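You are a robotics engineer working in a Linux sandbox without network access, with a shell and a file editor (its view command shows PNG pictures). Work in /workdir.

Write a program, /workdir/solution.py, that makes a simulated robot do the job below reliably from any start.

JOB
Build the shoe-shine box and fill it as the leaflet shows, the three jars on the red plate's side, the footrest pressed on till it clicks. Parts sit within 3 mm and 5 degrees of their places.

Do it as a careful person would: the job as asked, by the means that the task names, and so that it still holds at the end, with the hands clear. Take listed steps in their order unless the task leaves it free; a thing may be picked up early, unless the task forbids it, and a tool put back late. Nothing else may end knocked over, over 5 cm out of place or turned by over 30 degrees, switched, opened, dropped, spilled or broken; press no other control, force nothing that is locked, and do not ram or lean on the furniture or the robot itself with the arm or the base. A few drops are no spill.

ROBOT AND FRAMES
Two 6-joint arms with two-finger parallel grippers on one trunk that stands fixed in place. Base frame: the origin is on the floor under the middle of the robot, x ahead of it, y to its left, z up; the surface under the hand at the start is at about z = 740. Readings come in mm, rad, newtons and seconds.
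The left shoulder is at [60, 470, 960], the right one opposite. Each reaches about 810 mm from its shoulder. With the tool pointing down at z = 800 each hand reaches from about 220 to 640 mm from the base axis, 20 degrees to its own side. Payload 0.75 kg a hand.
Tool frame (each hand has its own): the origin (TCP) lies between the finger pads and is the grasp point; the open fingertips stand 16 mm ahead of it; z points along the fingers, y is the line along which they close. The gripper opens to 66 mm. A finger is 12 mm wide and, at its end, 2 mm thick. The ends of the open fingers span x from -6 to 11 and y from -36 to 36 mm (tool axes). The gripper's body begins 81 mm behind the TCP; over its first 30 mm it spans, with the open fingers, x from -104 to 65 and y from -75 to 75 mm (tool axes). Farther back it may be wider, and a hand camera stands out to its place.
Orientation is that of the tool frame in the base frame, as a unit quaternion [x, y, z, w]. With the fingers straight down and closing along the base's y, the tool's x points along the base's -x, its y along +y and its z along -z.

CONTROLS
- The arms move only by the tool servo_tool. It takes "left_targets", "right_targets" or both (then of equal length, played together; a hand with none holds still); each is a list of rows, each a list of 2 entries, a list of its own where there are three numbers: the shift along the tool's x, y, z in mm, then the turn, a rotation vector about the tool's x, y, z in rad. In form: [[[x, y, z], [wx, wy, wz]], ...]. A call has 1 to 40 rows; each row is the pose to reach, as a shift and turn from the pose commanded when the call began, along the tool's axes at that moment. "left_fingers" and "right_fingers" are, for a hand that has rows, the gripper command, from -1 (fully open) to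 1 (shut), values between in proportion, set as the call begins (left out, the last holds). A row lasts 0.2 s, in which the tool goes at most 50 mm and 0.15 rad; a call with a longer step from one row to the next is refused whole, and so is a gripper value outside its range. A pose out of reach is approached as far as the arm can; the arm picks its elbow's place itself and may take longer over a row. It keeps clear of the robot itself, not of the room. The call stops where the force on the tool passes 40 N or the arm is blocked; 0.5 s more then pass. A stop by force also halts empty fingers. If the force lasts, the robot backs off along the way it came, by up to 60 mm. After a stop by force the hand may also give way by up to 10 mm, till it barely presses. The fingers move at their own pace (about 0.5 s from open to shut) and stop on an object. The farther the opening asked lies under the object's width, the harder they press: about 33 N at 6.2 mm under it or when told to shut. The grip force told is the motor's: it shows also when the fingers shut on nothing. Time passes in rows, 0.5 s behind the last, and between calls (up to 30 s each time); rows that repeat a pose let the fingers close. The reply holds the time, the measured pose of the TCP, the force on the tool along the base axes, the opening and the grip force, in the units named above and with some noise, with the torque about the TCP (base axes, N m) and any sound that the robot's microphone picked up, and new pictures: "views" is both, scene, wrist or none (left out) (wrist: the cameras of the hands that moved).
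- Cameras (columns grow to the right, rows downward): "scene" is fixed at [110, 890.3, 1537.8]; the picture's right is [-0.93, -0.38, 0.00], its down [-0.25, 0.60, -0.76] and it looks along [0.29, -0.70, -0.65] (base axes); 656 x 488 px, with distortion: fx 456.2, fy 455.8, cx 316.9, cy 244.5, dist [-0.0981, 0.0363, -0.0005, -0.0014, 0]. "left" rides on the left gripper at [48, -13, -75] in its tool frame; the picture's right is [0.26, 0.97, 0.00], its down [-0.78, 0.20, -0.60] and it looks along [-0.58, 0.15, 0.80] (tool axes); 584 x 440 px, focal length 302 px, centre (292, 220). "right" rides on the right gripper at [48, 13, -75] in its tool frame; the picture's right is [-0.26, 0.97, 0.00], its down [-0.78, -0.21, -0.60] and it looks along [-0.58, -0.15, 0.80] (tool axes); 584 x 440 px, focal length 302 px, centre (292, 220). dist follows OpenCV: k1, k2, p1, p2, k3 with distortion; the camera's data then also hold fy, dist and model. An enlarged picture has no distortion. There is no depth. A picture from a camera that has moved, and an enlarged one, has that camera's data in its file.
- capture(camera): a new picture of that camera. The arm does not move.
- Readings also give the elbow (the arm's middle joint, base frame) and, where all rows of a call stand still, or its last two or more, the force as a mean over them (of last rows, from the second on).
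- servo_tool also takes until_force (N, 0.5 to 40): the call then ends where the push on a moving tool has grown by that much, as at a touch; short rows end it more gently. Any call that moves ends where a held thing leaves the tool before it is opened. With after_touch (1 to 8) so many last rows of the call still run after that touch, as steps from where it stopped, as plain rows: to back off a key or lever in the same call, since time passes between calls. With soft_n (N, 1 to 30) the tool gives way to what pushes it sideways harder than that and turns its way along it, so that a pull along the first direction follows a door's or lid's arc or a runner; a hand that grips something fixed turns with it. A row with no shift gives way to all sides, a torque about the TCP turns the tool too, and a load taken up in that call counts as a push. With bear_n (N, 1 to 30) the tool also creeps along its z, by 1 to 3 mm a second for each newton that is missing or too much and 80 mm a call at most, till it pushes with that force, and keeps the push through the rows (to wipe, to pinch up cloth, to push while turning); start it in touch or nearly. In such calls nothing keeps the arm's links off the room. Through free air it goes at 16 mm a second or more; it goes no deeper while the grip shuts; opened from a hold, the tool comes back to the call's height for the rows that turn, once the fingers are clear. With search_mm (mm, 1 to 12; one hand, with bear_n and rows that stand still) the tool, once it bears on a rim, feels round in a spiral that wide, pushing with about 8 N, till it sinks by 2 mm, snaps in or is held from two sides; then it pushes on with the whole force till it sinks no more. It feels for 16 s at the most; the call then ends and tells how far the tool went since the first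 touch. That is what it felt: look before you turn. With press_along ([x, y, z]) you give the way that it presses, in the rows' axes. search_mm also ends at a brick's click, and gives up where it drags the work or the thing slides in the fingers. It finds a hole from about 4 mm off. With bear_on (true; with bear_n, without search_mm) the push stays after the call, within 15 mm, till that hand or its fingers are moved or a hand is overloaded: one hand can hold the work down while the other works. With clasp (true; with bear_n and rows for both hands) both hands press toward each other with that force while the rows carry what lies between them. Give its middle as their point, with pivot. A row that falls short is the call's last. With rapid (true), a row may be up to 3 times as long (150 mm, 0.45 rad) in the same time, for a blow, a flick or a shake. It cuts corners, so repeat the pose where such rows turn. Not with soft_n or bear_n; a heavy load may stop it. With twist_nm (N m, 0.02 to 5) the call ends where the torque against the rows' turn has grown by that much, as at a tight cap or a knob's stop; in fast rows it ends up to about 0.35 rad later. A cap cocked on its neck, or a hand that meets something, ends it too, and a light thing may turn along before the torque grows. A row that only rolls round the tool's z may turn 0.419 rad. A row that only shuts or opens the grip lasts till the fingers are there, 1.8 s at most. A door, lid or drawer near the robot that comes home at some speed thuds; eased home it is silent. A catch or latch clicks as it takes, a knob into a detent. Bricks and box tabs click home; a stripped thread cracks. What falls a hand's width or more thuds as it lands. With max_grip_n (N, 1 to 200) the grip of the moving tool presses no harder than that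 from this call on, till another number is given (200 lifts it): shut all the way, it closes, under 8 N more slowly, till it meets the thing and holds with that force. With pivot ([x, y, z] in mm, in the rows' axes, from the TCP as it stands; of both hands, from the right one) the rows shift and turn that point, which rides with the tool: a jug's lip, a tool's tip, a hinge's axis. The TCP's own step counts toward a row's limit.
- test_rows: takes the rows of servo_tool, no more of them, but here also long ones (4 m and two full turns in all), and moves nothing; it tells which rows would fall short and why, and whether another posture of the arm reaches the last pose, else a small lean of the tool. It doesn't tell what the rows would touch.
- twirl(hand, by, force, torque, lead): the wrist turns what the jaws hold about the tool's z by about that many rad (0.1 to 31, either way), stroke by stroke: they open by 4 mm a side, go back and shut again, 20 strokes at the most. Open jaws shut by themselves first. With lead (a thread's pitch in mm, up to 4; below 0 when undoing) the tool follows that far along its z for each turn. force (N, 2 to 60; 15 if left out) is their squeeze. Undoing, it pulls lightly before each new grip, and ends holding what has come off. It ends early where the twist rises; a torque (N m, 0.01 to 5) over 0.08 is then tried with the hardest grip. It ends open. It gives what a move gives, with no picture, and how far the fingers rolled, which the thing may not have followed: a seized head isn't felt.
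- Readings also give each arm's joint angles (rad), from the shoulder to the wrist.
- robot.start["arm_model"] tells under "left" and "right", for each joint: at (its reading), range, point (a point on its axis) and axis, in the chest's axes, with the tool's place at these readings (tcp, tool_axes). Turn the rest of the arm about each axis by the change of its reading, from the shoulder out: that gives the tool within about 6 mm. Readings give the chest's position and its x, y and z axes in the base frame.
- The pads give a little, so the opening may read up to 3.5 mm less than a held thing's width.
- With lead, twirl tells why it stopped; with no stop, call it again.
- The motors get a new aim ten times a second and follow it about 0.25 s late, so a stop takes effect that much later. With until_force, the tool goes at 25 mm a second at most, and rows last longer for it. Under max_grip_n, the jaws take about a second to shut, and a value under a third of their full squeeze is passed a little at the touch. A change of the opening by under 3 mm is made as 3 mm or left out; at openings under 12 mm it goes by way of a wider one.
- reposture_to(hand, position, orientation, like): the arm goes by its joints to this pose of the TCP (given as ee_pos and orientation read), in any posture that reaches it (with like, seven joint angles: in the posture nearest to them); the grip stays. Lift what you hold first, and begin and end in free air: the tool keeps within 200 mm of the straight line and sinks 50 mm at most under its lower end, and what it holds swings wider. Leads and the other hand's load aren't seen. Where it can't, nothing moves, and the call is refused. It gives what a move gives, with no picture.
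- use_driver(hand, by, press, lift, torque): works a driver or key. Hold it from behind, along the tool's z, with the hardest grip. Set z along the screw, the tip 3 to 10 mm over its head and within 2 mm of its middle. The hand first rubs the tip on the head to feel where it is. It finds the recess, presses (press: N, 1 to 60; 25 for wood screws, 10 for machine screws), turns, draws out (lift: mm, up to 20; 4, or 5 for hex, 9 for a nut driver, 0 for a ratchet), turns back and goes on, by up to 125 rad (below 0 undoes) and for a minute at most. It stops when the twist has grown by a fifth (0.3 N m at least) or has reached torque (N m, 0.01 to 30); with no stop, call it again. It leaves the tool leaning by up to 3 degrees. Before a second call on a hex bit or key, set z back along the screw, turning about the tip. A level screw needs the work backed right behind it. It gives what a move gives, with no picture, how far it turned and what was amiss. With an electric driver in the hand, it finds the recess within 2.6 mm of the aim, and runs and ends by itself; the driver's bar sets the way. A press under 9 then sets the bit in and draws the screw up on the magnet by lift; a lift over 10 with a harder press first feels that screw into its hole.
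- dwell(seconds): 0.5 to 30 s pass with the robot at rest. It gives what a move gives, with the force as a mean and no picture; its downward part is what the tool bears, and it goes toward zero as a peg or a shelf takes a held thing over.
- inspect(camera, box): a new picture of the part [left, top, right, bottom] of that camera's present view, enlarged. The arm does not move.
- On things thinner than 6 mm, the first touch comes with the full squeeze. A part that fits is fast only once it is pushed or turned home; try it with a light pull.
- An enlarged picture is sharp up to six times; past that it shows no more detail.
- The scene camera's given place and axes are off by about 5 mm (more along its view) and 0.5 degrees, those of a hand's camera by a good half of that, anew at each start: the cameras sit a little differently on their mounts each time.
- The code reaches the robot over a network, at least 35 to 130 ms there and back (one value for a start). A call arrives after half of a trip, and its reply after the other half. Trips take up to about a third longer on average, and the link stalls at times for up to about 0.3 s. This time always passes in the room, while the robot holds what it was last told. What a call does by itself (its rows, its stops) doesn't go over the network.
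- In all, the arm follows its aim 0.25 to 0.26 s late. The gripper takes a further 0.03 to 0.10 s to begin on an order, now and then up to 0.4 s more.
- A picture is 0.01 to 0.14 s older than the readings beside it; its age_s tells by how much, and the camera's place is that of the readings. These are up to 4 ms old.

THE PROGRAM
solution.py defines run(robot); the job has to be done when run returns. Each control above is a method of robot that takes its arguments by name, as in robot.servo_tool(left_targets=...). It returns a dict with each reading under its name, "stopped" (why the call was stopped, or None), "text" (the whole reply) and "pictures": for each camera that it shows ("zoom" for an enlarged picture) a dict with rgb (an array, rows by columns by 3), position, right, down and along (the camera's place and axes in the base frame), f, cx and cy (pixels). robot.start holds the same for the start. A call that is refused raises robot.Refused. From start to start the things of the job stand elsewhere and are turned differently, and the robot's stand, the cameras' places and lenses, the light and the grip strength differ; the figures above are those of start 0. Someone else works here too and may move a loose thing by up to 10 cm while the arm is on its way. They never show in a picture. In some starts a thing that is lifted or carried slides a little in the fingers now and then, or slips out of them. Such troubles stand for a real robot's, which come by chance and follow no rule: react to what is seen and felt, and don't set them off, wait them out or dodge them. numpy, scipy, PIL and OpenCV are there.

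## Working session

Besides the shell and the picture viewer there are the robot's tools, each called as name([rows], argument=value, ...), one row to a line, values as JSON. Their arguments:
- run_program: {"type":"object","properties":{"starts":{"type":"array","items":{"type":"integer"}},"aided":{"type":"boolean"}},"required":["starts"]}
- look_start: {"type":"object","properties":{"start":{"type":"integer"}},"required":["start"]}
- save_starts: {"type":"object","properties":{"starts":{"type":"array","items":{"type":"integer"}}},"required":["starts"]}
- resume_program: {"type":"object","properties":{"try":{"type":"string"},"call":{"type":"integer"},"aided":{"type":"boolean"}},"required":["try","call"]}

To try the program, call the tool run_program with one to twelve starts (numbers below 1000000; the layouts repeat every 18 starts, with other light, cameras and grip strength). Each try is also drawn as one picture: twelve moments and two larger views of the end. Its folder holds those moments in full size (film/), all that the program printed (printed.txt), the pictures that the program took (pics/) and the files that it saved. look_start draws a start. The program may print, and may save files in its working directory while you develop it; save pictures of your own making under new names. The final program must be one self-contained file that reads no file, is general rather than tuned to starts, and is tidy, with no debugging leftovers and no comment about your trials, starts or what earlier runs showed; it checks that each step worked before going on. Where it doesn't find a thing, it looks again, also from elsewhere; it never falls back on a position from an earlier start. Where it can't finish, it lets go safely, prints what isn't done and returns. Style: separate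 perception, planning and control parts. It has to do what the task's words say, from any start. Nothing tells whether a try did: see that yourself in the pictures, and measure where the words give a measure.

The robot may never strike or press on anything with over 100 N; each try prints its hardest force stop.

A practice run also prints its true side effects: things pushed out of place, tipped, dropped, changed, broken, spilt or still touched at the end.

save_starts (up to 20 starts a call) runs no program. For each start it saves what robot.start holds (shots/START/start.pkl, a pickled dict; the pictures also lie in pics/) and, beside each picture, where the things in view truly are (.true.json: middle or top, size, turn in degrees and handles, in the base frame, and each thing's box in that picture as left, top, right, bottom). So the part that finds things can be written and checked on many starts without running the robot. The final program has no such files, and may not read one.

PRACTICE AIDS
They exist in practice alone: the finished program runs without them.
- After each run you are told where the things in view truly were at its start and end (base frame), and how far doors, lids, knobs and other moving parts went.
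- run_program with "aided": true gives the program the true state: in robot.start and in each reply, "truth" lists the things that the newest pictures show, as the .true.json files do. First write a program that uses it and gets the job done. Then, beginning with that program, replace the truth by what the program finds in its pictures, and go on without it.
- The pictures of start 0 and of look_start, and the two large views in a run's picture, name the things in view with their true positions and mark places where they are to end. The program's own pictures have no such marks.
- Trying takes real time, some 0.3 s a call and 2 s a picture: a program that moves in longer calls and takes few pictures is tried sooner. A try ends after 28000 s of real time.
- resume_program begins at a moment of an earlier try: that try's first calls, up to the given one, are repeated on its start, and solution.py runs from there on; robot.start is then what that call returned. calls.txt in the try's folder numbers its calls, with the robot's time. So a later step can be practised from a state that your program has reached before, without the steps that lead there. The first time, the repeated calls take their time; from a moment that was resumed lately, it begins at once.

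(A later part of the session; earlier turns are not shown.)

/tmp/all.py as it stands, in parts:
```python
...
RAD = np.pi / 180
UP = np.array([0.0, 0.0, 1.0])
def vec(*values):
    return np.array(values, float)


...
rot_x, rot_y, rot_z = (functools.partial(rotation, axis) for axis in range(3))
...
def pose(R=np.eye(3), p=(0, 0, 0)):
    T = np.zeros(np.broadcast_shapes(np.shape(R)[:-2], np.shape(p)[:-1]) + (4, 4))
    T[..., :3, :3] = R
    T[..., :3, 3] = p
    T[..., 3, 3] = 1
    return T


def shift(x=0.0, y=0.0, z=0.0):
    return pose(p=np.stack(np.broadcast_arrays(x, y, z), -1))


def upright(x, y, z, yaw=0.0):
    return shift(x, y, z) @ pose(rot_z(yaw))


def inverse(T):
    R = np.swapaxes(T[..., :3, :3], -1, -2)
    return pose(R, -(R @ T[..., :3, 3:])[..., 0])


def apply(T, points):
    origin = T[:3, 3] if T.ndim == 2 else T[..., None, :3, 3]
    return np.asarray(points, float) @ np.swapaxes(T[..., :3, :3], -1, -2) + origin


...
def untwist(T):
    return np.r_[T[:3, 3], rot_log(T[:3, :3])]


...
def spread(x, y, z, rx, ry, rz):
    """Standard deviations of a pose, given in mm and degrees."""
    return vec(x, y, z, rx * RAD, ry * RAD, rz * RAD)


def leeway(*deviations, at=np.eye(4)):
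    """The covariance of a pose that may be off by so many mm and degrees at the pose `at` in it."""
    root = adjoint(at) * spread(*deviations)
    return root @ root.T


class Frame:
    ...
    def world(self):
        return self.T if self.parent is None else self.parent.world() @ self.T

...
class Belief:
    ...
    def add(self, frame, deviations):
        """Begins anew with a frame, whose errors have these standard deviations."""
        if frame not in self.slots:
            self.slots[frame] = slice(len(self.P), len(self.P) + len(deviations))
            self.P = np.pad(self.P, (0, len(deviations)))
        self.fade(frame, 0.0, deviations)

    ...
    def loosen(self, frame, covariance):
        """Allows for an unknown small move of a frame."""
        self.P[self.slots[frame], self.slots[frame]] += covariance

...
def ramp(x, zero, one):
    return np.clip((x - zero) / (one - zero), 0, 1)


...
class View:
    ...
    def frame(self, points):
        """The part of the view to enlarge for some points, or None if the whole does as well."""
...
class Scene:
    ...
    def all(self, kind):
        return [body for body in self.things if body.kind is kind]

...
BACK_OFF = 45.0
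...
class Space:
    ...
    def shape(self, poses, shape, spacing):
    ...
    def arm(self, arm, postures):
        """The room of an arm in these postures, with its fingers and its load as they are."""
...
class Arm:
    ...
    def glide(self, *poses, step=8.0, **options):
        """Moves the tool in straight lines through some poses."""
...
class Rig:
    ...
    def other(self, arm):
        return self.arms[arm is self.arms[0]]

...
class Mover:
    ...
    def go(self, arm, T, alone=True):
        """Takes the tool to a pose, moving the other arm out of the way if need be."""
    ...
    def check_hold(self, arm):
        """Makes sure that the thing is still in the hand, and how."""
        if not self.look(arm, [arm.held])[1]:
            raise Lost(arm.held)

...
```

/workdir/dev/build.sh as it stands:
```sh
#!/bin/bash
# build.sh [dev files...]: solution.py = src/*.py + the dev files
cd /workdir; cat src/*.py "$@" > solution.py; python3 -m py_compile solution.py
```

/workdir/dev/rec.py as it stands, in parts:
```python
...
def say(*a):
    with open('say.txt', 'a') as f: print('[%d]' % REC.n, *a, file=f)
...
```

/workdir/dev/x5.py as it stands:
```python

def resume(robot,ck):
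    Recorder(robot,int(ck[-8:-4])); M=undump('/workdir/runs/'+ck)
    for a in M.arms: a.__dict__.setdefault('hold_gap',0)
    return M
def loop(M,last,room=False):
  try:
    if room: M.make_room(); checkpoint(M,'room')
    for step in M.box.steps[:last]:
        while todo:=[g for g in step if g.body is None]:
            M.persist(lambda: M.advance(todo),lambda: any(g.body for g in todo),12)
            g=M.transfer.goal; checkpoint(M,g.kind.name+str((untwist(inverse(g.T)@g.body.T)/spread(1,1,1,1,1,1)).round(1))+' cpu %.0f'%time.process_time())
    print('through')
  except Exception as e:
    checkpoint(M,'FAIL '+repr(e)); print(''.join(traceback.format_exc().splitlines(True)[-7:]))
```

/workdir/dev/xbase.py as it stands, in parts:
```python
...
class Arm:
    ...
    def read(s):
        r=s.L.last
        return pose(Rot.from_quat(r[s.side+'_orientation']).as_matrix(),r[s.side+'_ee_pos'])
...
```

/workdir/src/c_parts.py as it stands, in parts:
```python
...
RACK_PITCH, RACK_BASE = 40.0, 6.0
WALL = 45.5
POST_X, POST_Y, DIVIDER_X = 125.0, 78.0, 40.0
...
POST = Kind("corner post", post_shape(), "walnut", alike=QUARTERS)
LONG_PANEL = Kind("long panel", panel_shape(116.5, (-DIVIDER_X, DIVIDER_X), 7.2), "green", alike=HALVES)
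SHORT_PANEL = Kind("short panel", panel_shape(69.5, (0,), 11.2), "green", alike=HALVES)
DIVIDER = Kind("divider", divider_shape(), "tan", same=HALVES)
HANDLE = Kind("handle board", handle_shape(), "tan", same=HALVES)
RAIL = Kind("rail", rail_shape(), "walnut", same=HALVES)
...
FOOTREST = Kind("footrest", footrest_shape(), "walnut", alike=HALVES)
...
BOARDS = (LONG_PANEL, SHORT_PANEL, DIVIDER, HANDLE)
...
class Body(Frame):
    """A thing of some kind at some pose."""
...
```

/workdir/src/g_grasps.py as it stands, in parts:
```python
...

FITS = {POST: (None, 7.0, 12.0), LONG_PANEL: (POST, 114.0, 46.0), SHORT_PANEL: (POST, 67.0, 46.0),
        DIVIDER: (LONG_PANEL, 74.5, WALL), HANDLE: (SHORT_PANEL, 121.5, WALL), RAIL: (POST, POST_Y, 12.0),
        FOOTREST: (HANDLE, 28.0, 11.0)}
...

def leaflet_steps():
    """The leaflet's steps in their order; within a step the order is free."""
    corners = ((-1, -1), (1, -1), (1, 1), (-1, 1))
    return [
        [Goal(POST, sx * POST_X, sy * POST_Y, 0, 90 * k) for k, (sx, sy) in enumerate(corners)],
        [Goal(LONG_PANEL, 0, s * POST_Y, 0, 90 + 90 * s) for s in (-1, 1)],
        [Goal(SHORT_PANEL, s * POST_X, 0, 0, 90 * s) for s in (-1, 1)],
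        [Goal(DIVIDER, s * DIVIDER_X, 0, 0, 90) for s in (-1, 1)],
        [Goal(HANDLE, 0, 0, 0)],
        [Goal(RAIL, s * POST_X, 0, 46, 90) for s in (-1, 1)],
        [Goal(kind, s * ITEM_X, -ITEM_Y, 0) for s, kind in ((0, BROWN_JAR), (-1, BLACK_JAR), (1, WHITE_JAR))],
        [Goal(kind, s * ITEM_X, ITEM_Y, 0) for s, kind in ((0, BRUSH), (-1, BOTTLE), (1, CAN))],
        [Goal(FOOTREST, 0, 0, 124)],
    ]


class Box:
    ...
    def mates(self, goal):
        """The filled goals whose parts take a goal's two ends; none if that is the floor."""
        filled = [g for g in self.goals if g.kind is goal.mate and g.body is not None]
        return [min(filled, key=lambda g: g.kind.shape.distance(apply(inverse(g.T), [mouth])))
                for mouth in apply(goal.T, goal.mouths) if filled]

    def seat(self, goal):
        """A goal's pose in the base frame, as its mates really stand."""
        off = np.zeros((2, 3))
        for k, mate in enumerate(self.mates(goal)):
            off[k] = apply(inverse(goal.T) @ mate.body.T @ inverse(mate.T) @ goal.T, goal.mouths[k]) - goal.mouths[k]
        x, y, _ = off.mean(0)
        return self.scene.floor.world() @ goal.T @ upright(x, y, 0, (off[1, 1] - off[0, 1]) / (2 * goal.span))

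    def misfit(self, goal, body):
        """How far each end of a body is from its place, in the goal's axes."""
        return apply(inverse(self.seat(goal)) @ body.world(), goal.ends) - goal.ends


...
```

```bash
cd /workdir && python3 - <<'EOF'
import re
s=open('src/c_parts.py').read().replace("WALL = 45.5","WALL = 46.0"); open('src/c_parts.py','w').write(s)
s=open('src/g_grasps.py').read()
a=s.index("FITS = {"); b=s.index("def leaflet_steps")
s=s[:a]+'''FITS = {POST: (None, 7.0, 12.0), LONG_PANEL: (POST, 114.0, WALL), SHORT_PANEL: (POST, 67.0, WALL),
        DIVIDER: (LONG_PANEL, 74.5, WALL), HANDLE: (SHORT_PANEL, 121.5, WALL), RAIL: (POST, POST_Y, 12.0),
        FOOTREST: (HANDLE, 28.0, 11.0)}


class Goal:
    """A place in the box, in the floor's frame.

    A part meets its mates at two mouths along its x, and goes into them by `rise` mm.
    """

    def __init__(self, kind, x, y, z, yaw=0):
        self.kind, self.T, self.body = kind, upright(x, y, z, yaw * RAD), None
        self.mate, self.span, self.rise = FITS.get(kind, (None, 20.0, WALL))
        self.ends = vec((-self.span, 0, kind.shape.low[2]), (self.span, 0, kind.shape.low[2]))
        self.mouths = self.ends + self.rise * UP


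'''+s[b:]
open('src/g_grasps.py','w').write(s)
EOF
cat > src/l_fitting.py <<'EOF'


# ======================================================================================
# Control: fitting a part
# ======================================================================================

class Fitting:
    """Lowers a held part into its mates by light pecks, each from a hover that is well aimed.

    A board goes in one end ahead, and is kept away from the back of the groove that it is to enter.
    """

    HOVER, SEATED = 2.5, 1.6

    def __init__(self, mover, box, arm, goal):
        self.mover, self.box, self.arm, self.goal = mover, box, arm, goal
        self.body, self.other = arm.held, mover.rig.other(arm)
        self.mates = list(dict.fromkeys(mate.body for mate in box.mates(goal)))
        self.involved = [box.scene.floor, *self.mates, self.body]
        board = goal.kind in BOARDS
        self.dip, self.spare, self.inside = (4.2, 2.0 if goal.mate is POST else 1.3, 1.5) if board else (0.0, 0.0, 4.0)
        self.lead = -1 if inverse(self.body.T)[0, 3] > 0 else 1
        self.aside, self.watched = np.zeros(3), False

    def depths(self):
        """How far each end of the part is down in its mate."""
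        return self.goal.rise - self.box.misfit(self.goal, self.body)[:, 2]

    def tool_at(self, depth):
        """The tool's pose that holds the part's middle so far down in its mates."""
        x, y, skew = self.aside
        dip = self.lead * self.dip * ramp(depth, 20, 9)
        part = upright(x, y, self.goal.rise - depth, skew / max(self.goal.span, 20))
        return self.box.seat(self.goal) @ part @ pose(rot_y(dip / self.goal.span)) @ inverse(self.body.T)

    def off(self, depth):
        """How far the part's ends are from where they are to be at that depth."""
        back = inverse(self.box.seat(self.goal))
        return apply(back @ self.body.world(), self.goal.ends) - apply(back @ self.tool_at(depth) @ self.body.T, self.goal.ends)

    def focus(self, end):
        return apply(self.box.seat(self.goal), self.goal.mouths[end] + vec((0, 0, -12), (0, 0, 15)))

    def watch(self):
        """Brings the other hand's camera to where it sees the two mouths."""
        last = self.tool_at(self.goal.rise)
        aside = [Body(b.kind, T @ b.T) for T in (last, last @ shift(z=-BACK_OFF)) for b in self.arm.bodies[:3]]
        self.watched = self.mover.watch(self.other, self.involved, np.r_[self.focus(0), self.focus(1)], aside)

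    def look(self, closely=False):
        self.mover.belief.loosen(self.body, leeway(0.3, 0.1, 0.3, 0.2, 1.0, 0.2, at=inverse(self.body.T)))
        for mate in self.mates:
            self.mover.belief.loosen(mate, leeway(0.3, 0.3, 0.1, 0.3, 0.3, 0.3))
        self.mover.look(self.arm, self.involved)
        if self.watched:
            self.mover.look(self.other, self.involved)
            for end in (0, 1) if closely else ():
                self.mover.look(self.other, self.involved, self.focus(end))

    def approach(self):
        for mate in self.mates:
            self.mover.belief.add(mate, spread(0.7, 0.7, 0.2, 0.7, 0.7, 0.7))
        self.mover.go(self.arm, self.tool_at(-self.dip - 16))
        self.mover.check_hold(self.arm)
        for height in (11, 6):
            self.arm.glide(self.tool_at(-self.dip - height), step=3)
        self.look()

    def hover(self, depth, ends, free):
        """Holds the part at a depth, with some of its ends well aimed."""
        for k in range(7):
            self.arm.glide(self.tool_at(depth), step=3, free=free)
            x, y, z = np.abs(self.off(depth)[ends]).max(0)
            say('   hover', self.off(depth).ravel().round(1))
            if max(x - self.spare / 3, y, z / 4) < 0.35 + 0.05 * k:
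                break

    def press(self, depth):
        """Lowers the part to a depth, or pushes lightly if it doesn't get there."""
        for beyond in (0.0, 1.5, 3.0):
            self.arm.glide(self.tool_at(depth + beyond), step=3, free=False)
            if self.off(depth)[:, 2].mean() < 1.0:
                break

    def lower(self):
        """Works the part down to its seat; tells whether it got there."""
        rng, caught, stuck = np.random.default_rng(0), 0, False
        while caught < 14:
            before = self.depths()
            out = before < self.inside
            self.aside = rng.normal(size=3) * min(0.12 * caught, 0.7) * (stuck or out.any())
            if out.all():
                self.aside[0] -= self.lead * self.spare
                ends = [self.lead > 0] if self.dip else [0, 1]
                self.hover(-self.HOVER - self.dip, np.int_(ends), True)
                self.press(self.inside + 2 - self.dip)
            elif out.any():
                self.lead = 1 if out[0] else -1
                self.aside[0] += self.lead * self.spare * 0.7
                self.hover(min(before.min(), 0) - self.HOVER + self.dip, out, False)
                self.press(self.inside + 2 + self.dip)
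            else:
                if stuck:
                    self.hover(before.mean() - self.HOVER, [0, 1], False)
                self.press(min(before.mean() + (4 if stuck else 9), self.goal.rise + 1.5))
            say('   at', self.box.misfit(self.goal, self.body).ravel().round(1))
            self.look()
            depths = self.depths()
            say(self.goal.kind.name, self.box.misfit(self.goal, self.body).ravel().round(1), self.arm.force, 'hand', (untwist(self.body.T)/spread(1,1,1,1,1,1)).round(1))
            if depths.min() > self.goal.rise - self.SEATED:
                return True
            stuck = (depths < self.inside).sum() >= out.sum() if out.any() else depths.min() < before.min() + 2
            caught += stuck
            if stuck and caught % 3 == 0:
                if not self.watched:
                    self.watch()
                self.look(closely=True)
        return False
EOF
cat > dev/x8.py <<'EOF'

def run(robot):
    loop(resume(robot,open('/workdir/dev/ck.txt').read().split()[0]),int(open('/workdir/dev/ck.txt').read().split()[1]))
EOF
echo "020_start23/ck0365.pkl 8" > dev/ck.txt; dev/build.sh dev/rec.py dev/x5.py dev/x8.py; sed -n 364,368p runs/020_start23/calls.txt | cut -c1-100
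```

```text
364 574.4 s servo_tool
365 574.5 s capture
366 578.2 s servo_tool
367 578.3 s capture
368 579.7 s servo_tool
```

resume_program(try="020_start23", call=365)

```text
start 23: the program ran to its end; ended at 2727 s after 1738 calls; force stops 0; side effects: wj cream brown on the floor; wj cream white on the floor; picture: runs/025_start23/film.png
truly, at the start (base frame, mm): box floor middle [476.0, 136.0, 750.0], turned -87.0 degrees; long green panel middle [486.0, 530.0, 769.0], turned 0.0 degrees; short green panel middle [487.0, 450.0, 769.0], turned 0.0 degrees; slotted divider middle [487.0, 370.0, 769.0], turned 0.0 degrees; brown rail middle [308.0, 358.0, 746.0], turned -19.0 degrees; long green panel middle [486.0, 490.0, 769.0], turned 0.0 degrees; short green panel middle [487.0, 410.0, 769.0], turned 0.0 degrees; slotted divider middle [487.0, 330.0, 769.0], turned 0.0 degrees; brown rail middle [321.0, 97.0, 746.0], turned 9.0 degrees; handle board middle [486.0, 570.0, 813.0], turned 0.0 degrees; corner post middle [571.0, -307.0, 775.0], turned 169.0 degrees; corner post middle [451.0, -234.0, 775.0], turned -87.0 degrees; corner post middle [455.0, -66.0, 775.0], turned -47.0 degrees; corner post middle [590.0, -379.0, 775.0], turned -58.0 degrees; black cream jar middle [771.0, -304.0, 771.0], turned -119.0 degrees; brown cream jar middle [639.0, -145.0, 771.0], turned 168.0 degrees
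truly, at the end (base frame, mm): box floor middle [456.0, 134.0, 750.0], turned -89.0 degrees; long green panel middle [606.0, 133.0, 749.0], turned 99.0 degrees; short green panel middle [459.0, 9.0, 783.0], turned 0.0 degrees; slotted divider middle [466.0, 174.0, 783.0], turned 180.0 degrees; brown rail middle [467.0, 239.0, 812.0], turned -74.0 degrees; long green panel middle [378.0, 134.0, 783.0], turned -89.0 degrees; short green panel middle [470.0, 260.0, 783.0], turned 180.0 degrees; slotted divider middle [463.0, 94.0, 783.0], turned 0.0 degrees; brown rail middle [458.0, 9.0, 812.0], turned 90.0 degrees; handle board middle [464.0, 134.0, 828.0], turned -92.0 degrees; corner post middle [595.0, 6.0, 754.0], turned 88.0 degrees; corner post middle [593.0, 266.0, 754.0], turned 127.0 degrees; corner post middle [376.0, 259.0, 783.0], turned -89.0 degrees; corner post middle [380.0, 9.0, 783.0], turned 1.0 degrees; black cream jar middle [771.0, -304.0, 771.0], turned -119.0 degrees; brown cream jar middle [501.0, -448.0, 31.0], turned 109.0 degrees
Traceback (most recent call last):
  File "solution.py", line 2455, in loop
    M.persist(lambda: M.advance(todo),lambda: any(g.body for g in todo),12)
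    ~~~~~~~~~^^^^^^^^^^^^^^^^^^^^^^^^^^^^^^^^^^^^^^^^^^^^^^^^^^^^^^^^^^^^^^
  File "solution.py", line 2383, in persist
    raise Setback("too many tries")
<run_path>.Setback: too many tries
```

```bash
cd /workdir && d=$(ls -d runs/* | grep start | tail -1); echo $d; wc -l $d/say.txt; head -75 $d/say.txt | cut -c1-150 | sed 's/  */ /g'
```

```text
runs/025_start23
867 runs/025_start23/say.txt
[365] pick short panel left [18. 0. 33. 0. 3.14 0. ]
[375] place
[381] hover [-0.3 0.2 0.5 -0.3 0.1 -0.1]
[383] at [ 0.5 1.2 44.1 0.3 0.9 51.3]
[384] short panel [-0.2 0.6 46.7 -0.3 0.8 49.8] [ 0.2 -1. 6. ] hand [ 18.9 0.1 32.4 -0.2 -178.3 0.3]
[385] hover [ 0.8 0.2 -1.5 0.8 -0.3 -1.6]
[386] hover [-0.3 -0. 0.5 -0.3 0.2 0.5]
[388] at [ 1.4 0.4 42.7 1.2 1.3 50.8]
[389] short panel [ 0.3 0.1 46.2 0.3 1.4 48.7] [-9.7 5. 3.1] hand [ 19.9 -0. 31.6 -0.4 -175.9 0.2]
[390] hover [ 0.3 0.3 -0.3 0.3 0.2 -0.4]
[392] at [ 2.1 0.6 42.6 1.9 0.5 50.7]
[393] short panel [ 1.3 1. 45.3 1.2 0.3 49.1] [0. 0.6 6.9] hand [ 20.6 0. 31. -0. -174.1 0.1]
[399] hover [ 0. -0.1 -0.1 0.1 0. -0.4]
[402] at [ 1.1 0.4 42.2 0.8 -0. 50.2]
[404] short panel [-0.1 0.8 44.9 -0.2 -0.3 48.4] [-1.9 -0.8 4.8] hand [ 21.3 0.1 30.3 0.3 -171.5 -0.1]
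[405] hover [ 0.1 0.6 -0.4 0.1 -0.3 -0.4]
[406] hover [-0.4 -0. -0.3 -0.4 -0.3 -0.4]
[407] at [ 1.1 -0.3 43. 0.8 -1.4 51.4]
[409] short panel [ 1. 0.5 43.1 0.7 -1.6 51. ] [-0.1 0.6 2.1] hand [ 21.5 0.1 30.3 0.3 -171.3 -0. ]
[410] hover [ 0.9 -0. -0.8 0.9 0. -0.9]
[411] at [-1.6 0.4 34.3 -1.9 -0. 42.5]
[413] short panel [-0.9 0.8 34.1 -1.2 0.2 42.5] [ 1.6 -1.6 2.8] hand [ 21.4 0.1 30.4 0.3 -171.4 -0. ]
[414] at [-0.4 1.1 28.4 -0.4 1.3 31. ]
[416] short panel [-0.4 0.8 28.2 -0.4 1. 30.8] [ 7.7 -3.1 -3. ] hand [ 21.3 0.1 30.5 0.2 -171.4 -0. ]
[417] at [-0.2 1.5 20.6 -0.2 1. 20.6]
[419] short panel [-0.1 1.4 20.5 -0.1 0.2 20.5] [ 0.7 -1.1 2.1] hand [ 21.3 0.1 30.5 0.2 -171.4 -0. ]
[420] at [ 0.4 1.6 12.2 0.4 1.5 11.8]
[422] short panel [ 1.5 1.1 12.5 1.5 2.3 11.8] [ 1.7 -2.4 4.6] hand [ 21.3 0.1 30.3 0.2 -171.3 -0. ]
[424] at [1.5 1.7 1.8 1.5 1.7 2.2]
[426] short panel [-0.2 2. 1.9 -0.3 -0.6 2.2] [-11.3 2.9 3.2] hand [ 21.3 0.1 30.3 0.3 -171.2 0. ]
[429] at [-0.3 1.3 0. -0.3 0.8 -0.5]
[431] short panel [ 0.4 2. 0.2 0.4 0.3 -0.3] [-6. 2. 14.5] hand [ 21.2 0.2 30.2 1. -171.3 -0.1]
[435] CHECKPOINT short panel[-4.8 2.3 -0. 2.7 0.1 0.7] cpu 7 t=650
[435] pick short panel left [-18. 0. 33. 0. 2.88 0. ]
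[445] place
[452] hover [-0.3 0.9 -1.8 -0.4 1. -2.4]
[453] hover [ 1.7 -1.9 2.5 1.7 -1.9 3.1]
[454] hover [ 1.3 -1.8 1. 1.4 -1.5 1.8]
[455] hover [-1.2 0.3 0.4 -1.2 0. 0.3]
[456] hover [-0.7 -0.1 -0.6 -0.7 0.4 -1. ]
[457] at [-2.2 1. 50.8 -2.5 0.6 41.7]
[458] short panel [-1.7 1. 50.9 -2. 0.6 41.8] [-3.3 3.5 1.9] hand [ -8.9 0.1 36.6 0. -164.9 0.3]
[459] hover [-0.2 -0.1 0.1 -0.2 0.3 -0.6]
[462] at [ 1.7 0.8 38.3 1.5 1. 31.2]
[463] short panel [ 1.3 0.9 38.9 1.1 0.7 30.4] [ 11.6 -13.8 -2.1] hand [ -8.7 0.1 36.7 0.2 -164.4 0.2]
[464] at [ 1.2 0.5 24.2 1.2 0.8 24.1]
[465] short panel [ 1. -0.5 24. 1. 0.9 24. ] [ 11. -14. -2.5] hand [ -8.7 0.1 36.7 0.2 -164.4 0.1]
[466] at [ 0.7 0.4 15.9 0.7 0.6 15.7]
[467] short panel [ 0.8 0.2 15.8 0.8 0.7 15.6] [-3.4 5.6 2.5] hand [ -8.7 0.1 36.7 0.1 -164.4 0.2]
[469] at [ 2.1 -0.6 6.8 2.1 -0.6 7.5]
[470] short panel [ 0.3 -0.1 6.7 0.3 -0.2 7.8] [ 2.5 -2.3 3.7] hand [ -8.6 0.1 36.7 0.1 -164.5 0.2]
[473] at [ 1.4 -1. -0.5 1.4 -1.1 0.3]
[474] short panel [ 1. -0.1 -0.3 1. -0.3 0.4] [ 5.3 -8. 12. ] hand [ -8.7 0.2 36.6 -0.3 -164.5 0.5]
[478] CHECKPOINT short panel[ 3.8 1.8 1.1 2.5 -0.2 0.2] cpu 9 t=707
[478] pick divider left [20. 0. 33. 0. 3.14 0. ]
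[489] place
[495] hover [-2. 0.2 -0.4 -2. 0.2 -1. ]
[496] hover [-1.1 -0.1 -0.2 -1. 0. -0.7]
[497] hover [ 0.2 -1. -0.2 0.2 -0.8 -0.5]
[498] hover [ 1.3 -0.5 -0.2 1.3 -0.6 0. ]
[499] hover [ 1.1 -0.4 -0. 1.1 -0.5 0.2]
[500] hover [ 1.1 -0.5 0. 1.1 -0.6 0.2]
[501] hover [ 1. -0.5 0.3 1. -0.6 0.5]
[503] at [ 1.1 -0.8 41.7 0.9 -1. 50.4]
[504] divider [ 0.7 -0.8 42.1 0.5 -1. 50.2] [ 1.9 -1.3 3. ] hand [ 17.2 0.2 36.4 -0.4 178.3 1. ]
[505] hover [ 0. 0. -0.3 0. -0.3 -0.2]
[507] at [-0.1 -1.1 33.6 -0.3 -1. 42.1]
[508] divider [-2.9 -0.8 42.9 -3. -0.9 37.5] [-2.2 1.7 3.2] hand [ 20. 0.3 34. 0.6 -176.3 -0.3]
[511] at [-0.4 -0.6 28.8 -0.4 -0.7 31.6]
[512] divider [-2.1 -0.9 42.2 -3.4 -0.6 22.5] [-7.8 6.3 2.3] hand [ 22.1 0.2 31.7 0.3 -167.6 -0.6]
[513] hover [ 1.3 -0.9 2.4 1.2 -0.9 2.9]
[514] hover [ 0.8 -0.6 1.6 0.7 -0.5 2.1]
[515] hover [ 0.5 -0.3 1.2 0.5 -0.3 1.6]
[518] at [ 0.6 -0.9 27.9 0.6 -0.7 28.2]
[519] divider [-2.4 -1.1 43.9 -4.4 -0.5 19.2] [-7.6 6.3 2.7] hand [ 25.1 0.3 27.4 0.1 -158. -0.3]
```

```bash
cd /workdir && d=runs/025_start23; grep -n "CHECKPOINT\|SETBACK\|  !\|pick \|searched\|\] stage\|\] hand over" $d/say.txt | cut -d: -f2- | cut -c1-130 | sed 's/  */ /g' | head -60
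```

```text
[365] pick short panel left [18. 0. 33. 0. 3.14 0. ]
[435] CHECKPOINT short panel[-4.8 2.3 -0. 2.7 0.1 0.7] cpu 7 t=650
[435] pick short panel left [-18. 0. 33. 0. 2.88 0. ]
[478] CHECKPOINT short panel[ 3.8 1.8 1.1 2.5 -0.2 0.2] cpu 9 t=707
[478] pick divider left [20. 0. 33. 0. 3.14 0. ]
[685] SETBACK the divider does not go in
[686] hand over
[702] stage
[713] pick divider left [20. 0. 33. 0. 3.14 0. ]
[786] CHECKPOINT divider[-0.3 1.2 0.5 0.1 -0.1 -0.4] cpu 29 t=1080
[786] pick divider left [-20. 0. 33. -0. 2.88 -0. ]
[829] CHECKPOINT divider[ 0.8 0.8 -0.4 -0.1 -0.6 -0.6] cpu 31 t=1133
[829] pick handle board left [ 0. 0. 120. 0. 3.14 0. ]
[906] CHECKPOINT handle board[-0.6 2. 0.5 1.5 -0.3 -0.1] cpu 36 t=1220
[906] pick rail left [-28.75 0. 20.01 3.11 -0. 0.41]
[1061] SETBACK the rail does not go in
[1222] SETBACK the rail does not go in
[1377] SETBACK the rail does not go in
[1538] SETBACK the rail does not go in
[1539] hand over
[1554] stage
[1565] pick rail left [-28.75 0. 20.01 3.11 -0. 0.41]
[1780] SETBACK the rail does not go in
[1781] stage
[1791] pick rail left [-28.75 0. 20.01 3.11 -0. 0.41]
[1821] CHECKPOINT rail[ 11.1 -21.1 -0.3 0.1 -0.3 15.5] cpu 89 t=2277
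[1821] pick rail left [28.75 0. 20.01 -0. -2.88 -0. ]
[1887] CHECKPOINT rail[ 1.2 -0.8 1. -0.3 -0.2 -0.9] cpu 93 t=2366
[1887] pick brown jar right [-3.54 -6.12 62.07 -1.21 2.09 0.5 ]
[1899] SETBACK the brown jar is not where it was
[1911] ! servo_tool None {'heard': 'thud'}
[1965] searched {<<run_path>.Kind object at 0x7f8964b3d750>: 1} [('bottle', array([519.08, -98.43, 738.8 , -0. , -0. , -0. ]
[1965] pick white jar right [ 2.24 -1.29 64.66 -2.95 0.79 0.39]
[1970] SETBACK the white jar is not where it was
[2033] searched {<<run_path>.Kind object at 0x7f8964b3d750>: 1} [('white jar', array([ 475.83, -418.51, 739.87, -0. , -0. ,
[2033] pick white jar right [ 0.67 -2.5 64.66 -2.35 1.81 0.31]
[2044] SETBACK the white jar is not where it was
[2049] ! servo_tool None {'heard': 'thud'}
[2103] searched {<<run_path>.Kind object at 0x7f8964b3d750>: 1, <<run_path>.Kind object at 0x7f8964b3d850>: 1} [('bottle', array([
[2103] SETBACK there is no way to take the brown jar
[2103] SETBACK there is no way to take the brown jar
[2103] SETBACK there is no way to take the brown jar
[2103] SETBACK there is no way to take the brown jar
[2103] SETBACK there is no way to take the brown jar
[2103] SETBACK there is no way to take the brown jar
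[2103] SETBACK there is no way to take the brown jar
[2103] SETBACK there is no way to take the brown jar
[2103] SETBACK there is no way to take the brown jar
[2103] CHECKPOINT FAIL Setback('too many tries') t=2727
```

View /workdir/runs/025_start23/film.png

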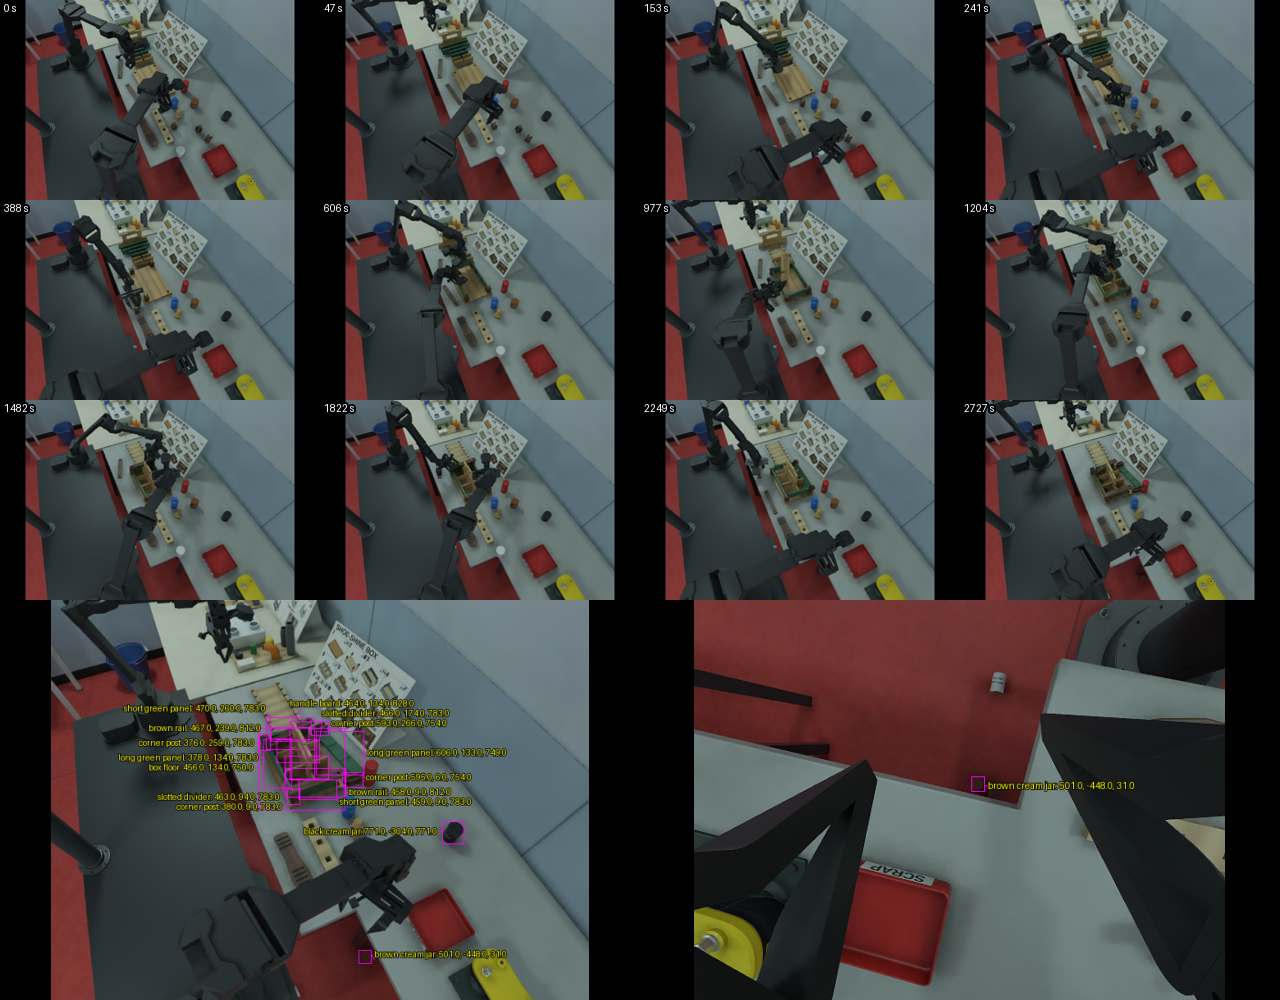

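```bash
cd /workdir && ls runs/025_start23 | grep '^p0[34]' | tr '\n' ' ' | sed 's/p0//g;s/.png//g;s/_left/L/g;s/_right/R/g;s/_zoom/Z/g'; python3 dev/show.py 25 23 1.0 2 397 398 431 478
```

```text
367L 369L 372L 375L 377L 380L 384L 389L 393L 395L 396R 397Z 398Z 403L 404R 408L 409R 412L 413R 415L 416R 418L 419R 421L 422R 425L 426R 430L 431R 435L 437L 439L 442L 445L 448L 451L 458L 463L 465L 467L 470L 474L 478L 481L 483L 486L 489L 491L 494L 
```

View /workdir/dev/v/a.png

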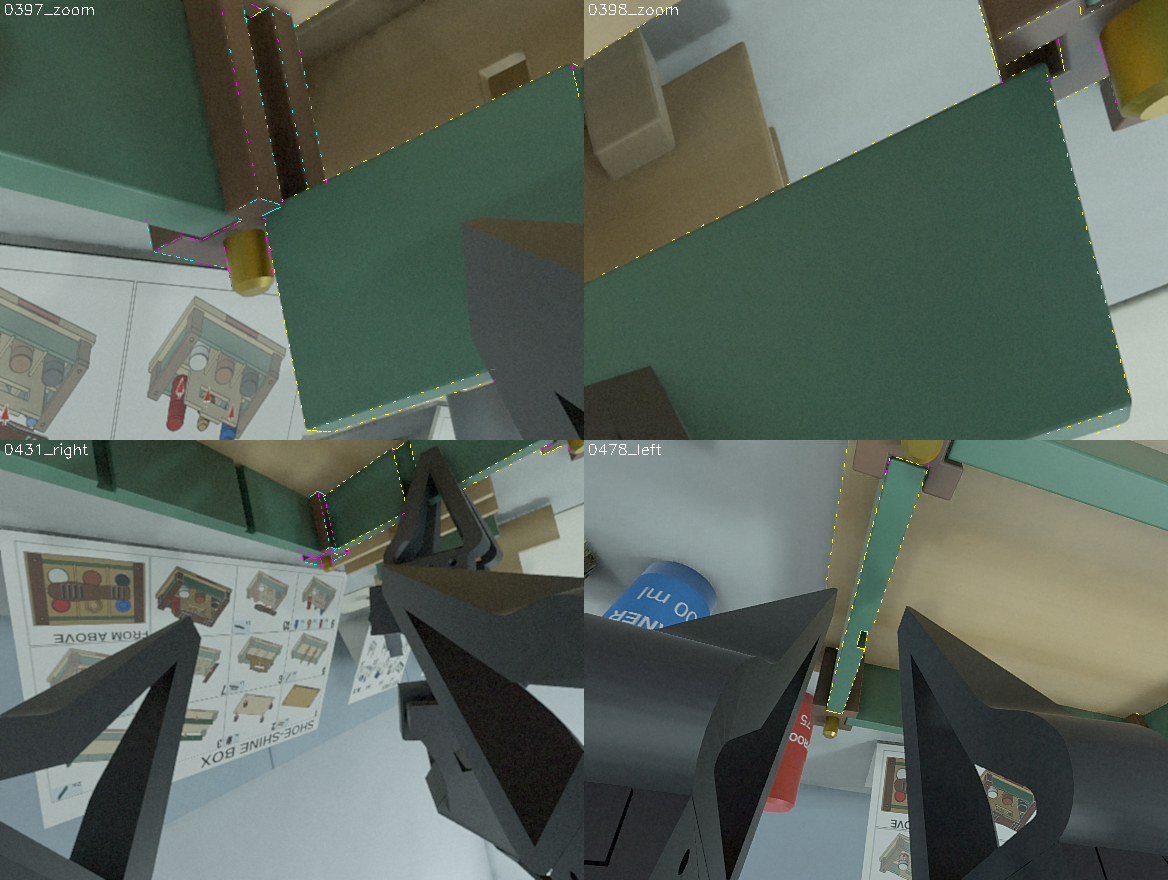

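```bash
cd /workdir && python3 dev/show.py 25 23 1.0 2 396r 380r 435r 451r; grep -E "^\[(377|380|384|396|397|398|431|435)\]" runs/025_start23/see.txt | sed 's/  */ /g' | cut -c1-110
```

```text
[377] short panel OK 0.71/0.63 n 103 s 3.0 [ 0.1 -1.3 -0. ] [-1.7 0. 0. ] sd [0.4 0.5 0.4] [0.6 0.3 0. ]
[380] box floor MOVED 0.92/0.97 n 13 s 0.1 [-0.4 -0. -0. ] [-0. 0. 0.] sd [0.6 0.6 0.5] [0.1 0.1 0.1]
[380] short panel OK 0.77/0.76 n 100 s 1.2 [ 0.3 -0.1 -0.2] [-0.2 -0.2 -0. ] sd [0.7 0.2 0.5] [0.2 1. 0.2]
[384] box floor MOVED 0.91/0.96 n 12 s 0.0 [ 0.2 -0. 0. ] [ 0. -0. -0.] sd [0.2 4. 0.5] [0.1 0.1 0.1]
[384] short panel OK 0.74/0.71 n 99 s 2.9 [-0.6 -0.2 0.5] [-0.4 1.7 0.2] sd [0.7 0.2 0.5] [0.2 1. 0.2]
[396] box floor OK 0.87/0.86 n 17 s 0.9 [-0.2 -4.6 0.2] [-0. 0.1 -0. ] sd [0.7 5.7 0.8] [0.1 0.1 0.1]
[396] corner post OK 0.48/0.47 n 64 s 3.5 [-3.2 -0.6 0.3] [-0.5 0.6 -0.4] sd [1.1 1.1 0.5] [1. 1. 1.]
[396] corner post OK 0.71/0.74 n 31 s 1.7 [-0.2 0.8 0.1] [-0.8 -0. 1.2] sd [1.1 1.1 0.4] [1. 1. 1.]
[396] short panel OK 0.80/0.81 n 86 s 1.1 [ 0.3 -0.5 -0.2] [-0.1 -0. 0. ] sd [0.8 0.4 0.6] [0.2 0.2 0.1]
[397] box floor OK 0.63 n 10 s 1.9 [ 0.1 0.5 -0.1] [-0. -0. -0.] sd [0.3 0.4 0.3] [0.1 0.1 0.1]
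[397] corner post NO 0.43 n 138 s 1.0 [0.2 0.3 0.1] [ 0. -0. -0.3] sd [0.3 0.6 0.3] [0.4 0.3 0.5]
[397] short panel OK 0.77 n 79 s 1.3 [-0. -0.2 -0.1] [-0. -0.1 0. ] sd [0.1 0.2 0.1] [0.1 0.1 0.1]
[398] box floor OK 0.89 n 12 s 0.6 [ 0. 0.1 -0. ] [ 0. -0. 0.] sd [0.2 0.3 0.2] [0.1 0.1 0.1]
[398] corner post OK 0.68 n 66 s 3.0 [0.7 0.1 0.1] [-0. -0.4 1.5] sd [0.8 0.5 0.3] [0.6 0.5 0.6]
[398] short panel OK 0.81 n 59 s 2.0 [ 0.1 0.1 -0. ] [-0.1 0.1 -0. ] sd [0.1 0.2 0.1] [0.1 0. 0.1]
[431] corner post NO 0.19/0.36 n 55 s 2.4 [-1.8 -1.3 -2.4] [-1.4 2. -0.6] sd [1.8 1.1 0.5] [0.8 0.7 0.9]
[431] corner post MOVED 0.41/0.54 n 12 s 1.0 [-0.2 0.7 0.5] [-0.8 1. 0.1] sd [0.4 0.8 0.3] [0.3 0.3 0.4]
[431] short panel OK 0.79/0.81 n 59 s 1.5 [-0.2 -0.1 0.1] [-0.1 -0. -0. ] sd [0.3 0.2 0.2] [0.2 0.2 0.1]
[435] box floor OK 0.75/0.75 n 12 s 0.8 [ 0.2 -0. 0.1] [ 0. -0. -0.] sd [0.3 1.7 0.4] [0.1 0.1 0.1]
[435] short panel MOVED 0.78/0.85 n 88 s 2.0 [ 0.3 2. -0.3] [ 2.8 -0.1 -0.1] sd [0.8 0.7 0.6] [1. 1. 1.]
```

View /workdir/dev/v/a.png

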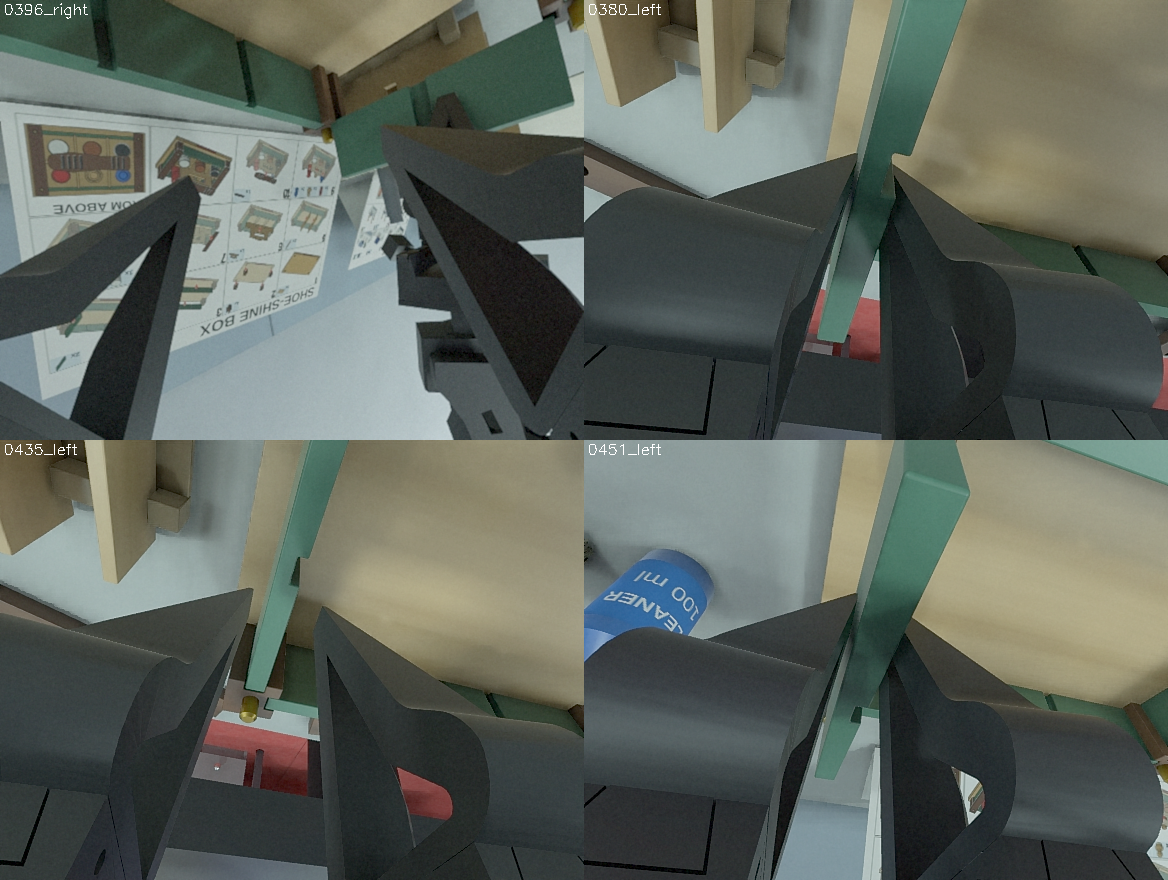

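```bash
cd /workdir && ls runs/025_start23 | grep '^p05[0-4]' | tr '\n' ' ' | sed 's/p0//g;s/.png//g;s/_left/L/g;s/_right/R/g;s/_zoom/Z/g'; set -- $(ls runs/025_start23 | grep '^p05.*zoom' | head -2 | cut -c3-5); python3 dev/show.py 25 23 1.0 2 504 $(( $1 - 1 ))r $1 $2
```

```text
504L 508L 512L 519L 527L 531L 535L 539L 541L 542R 543Z 544Z 
```

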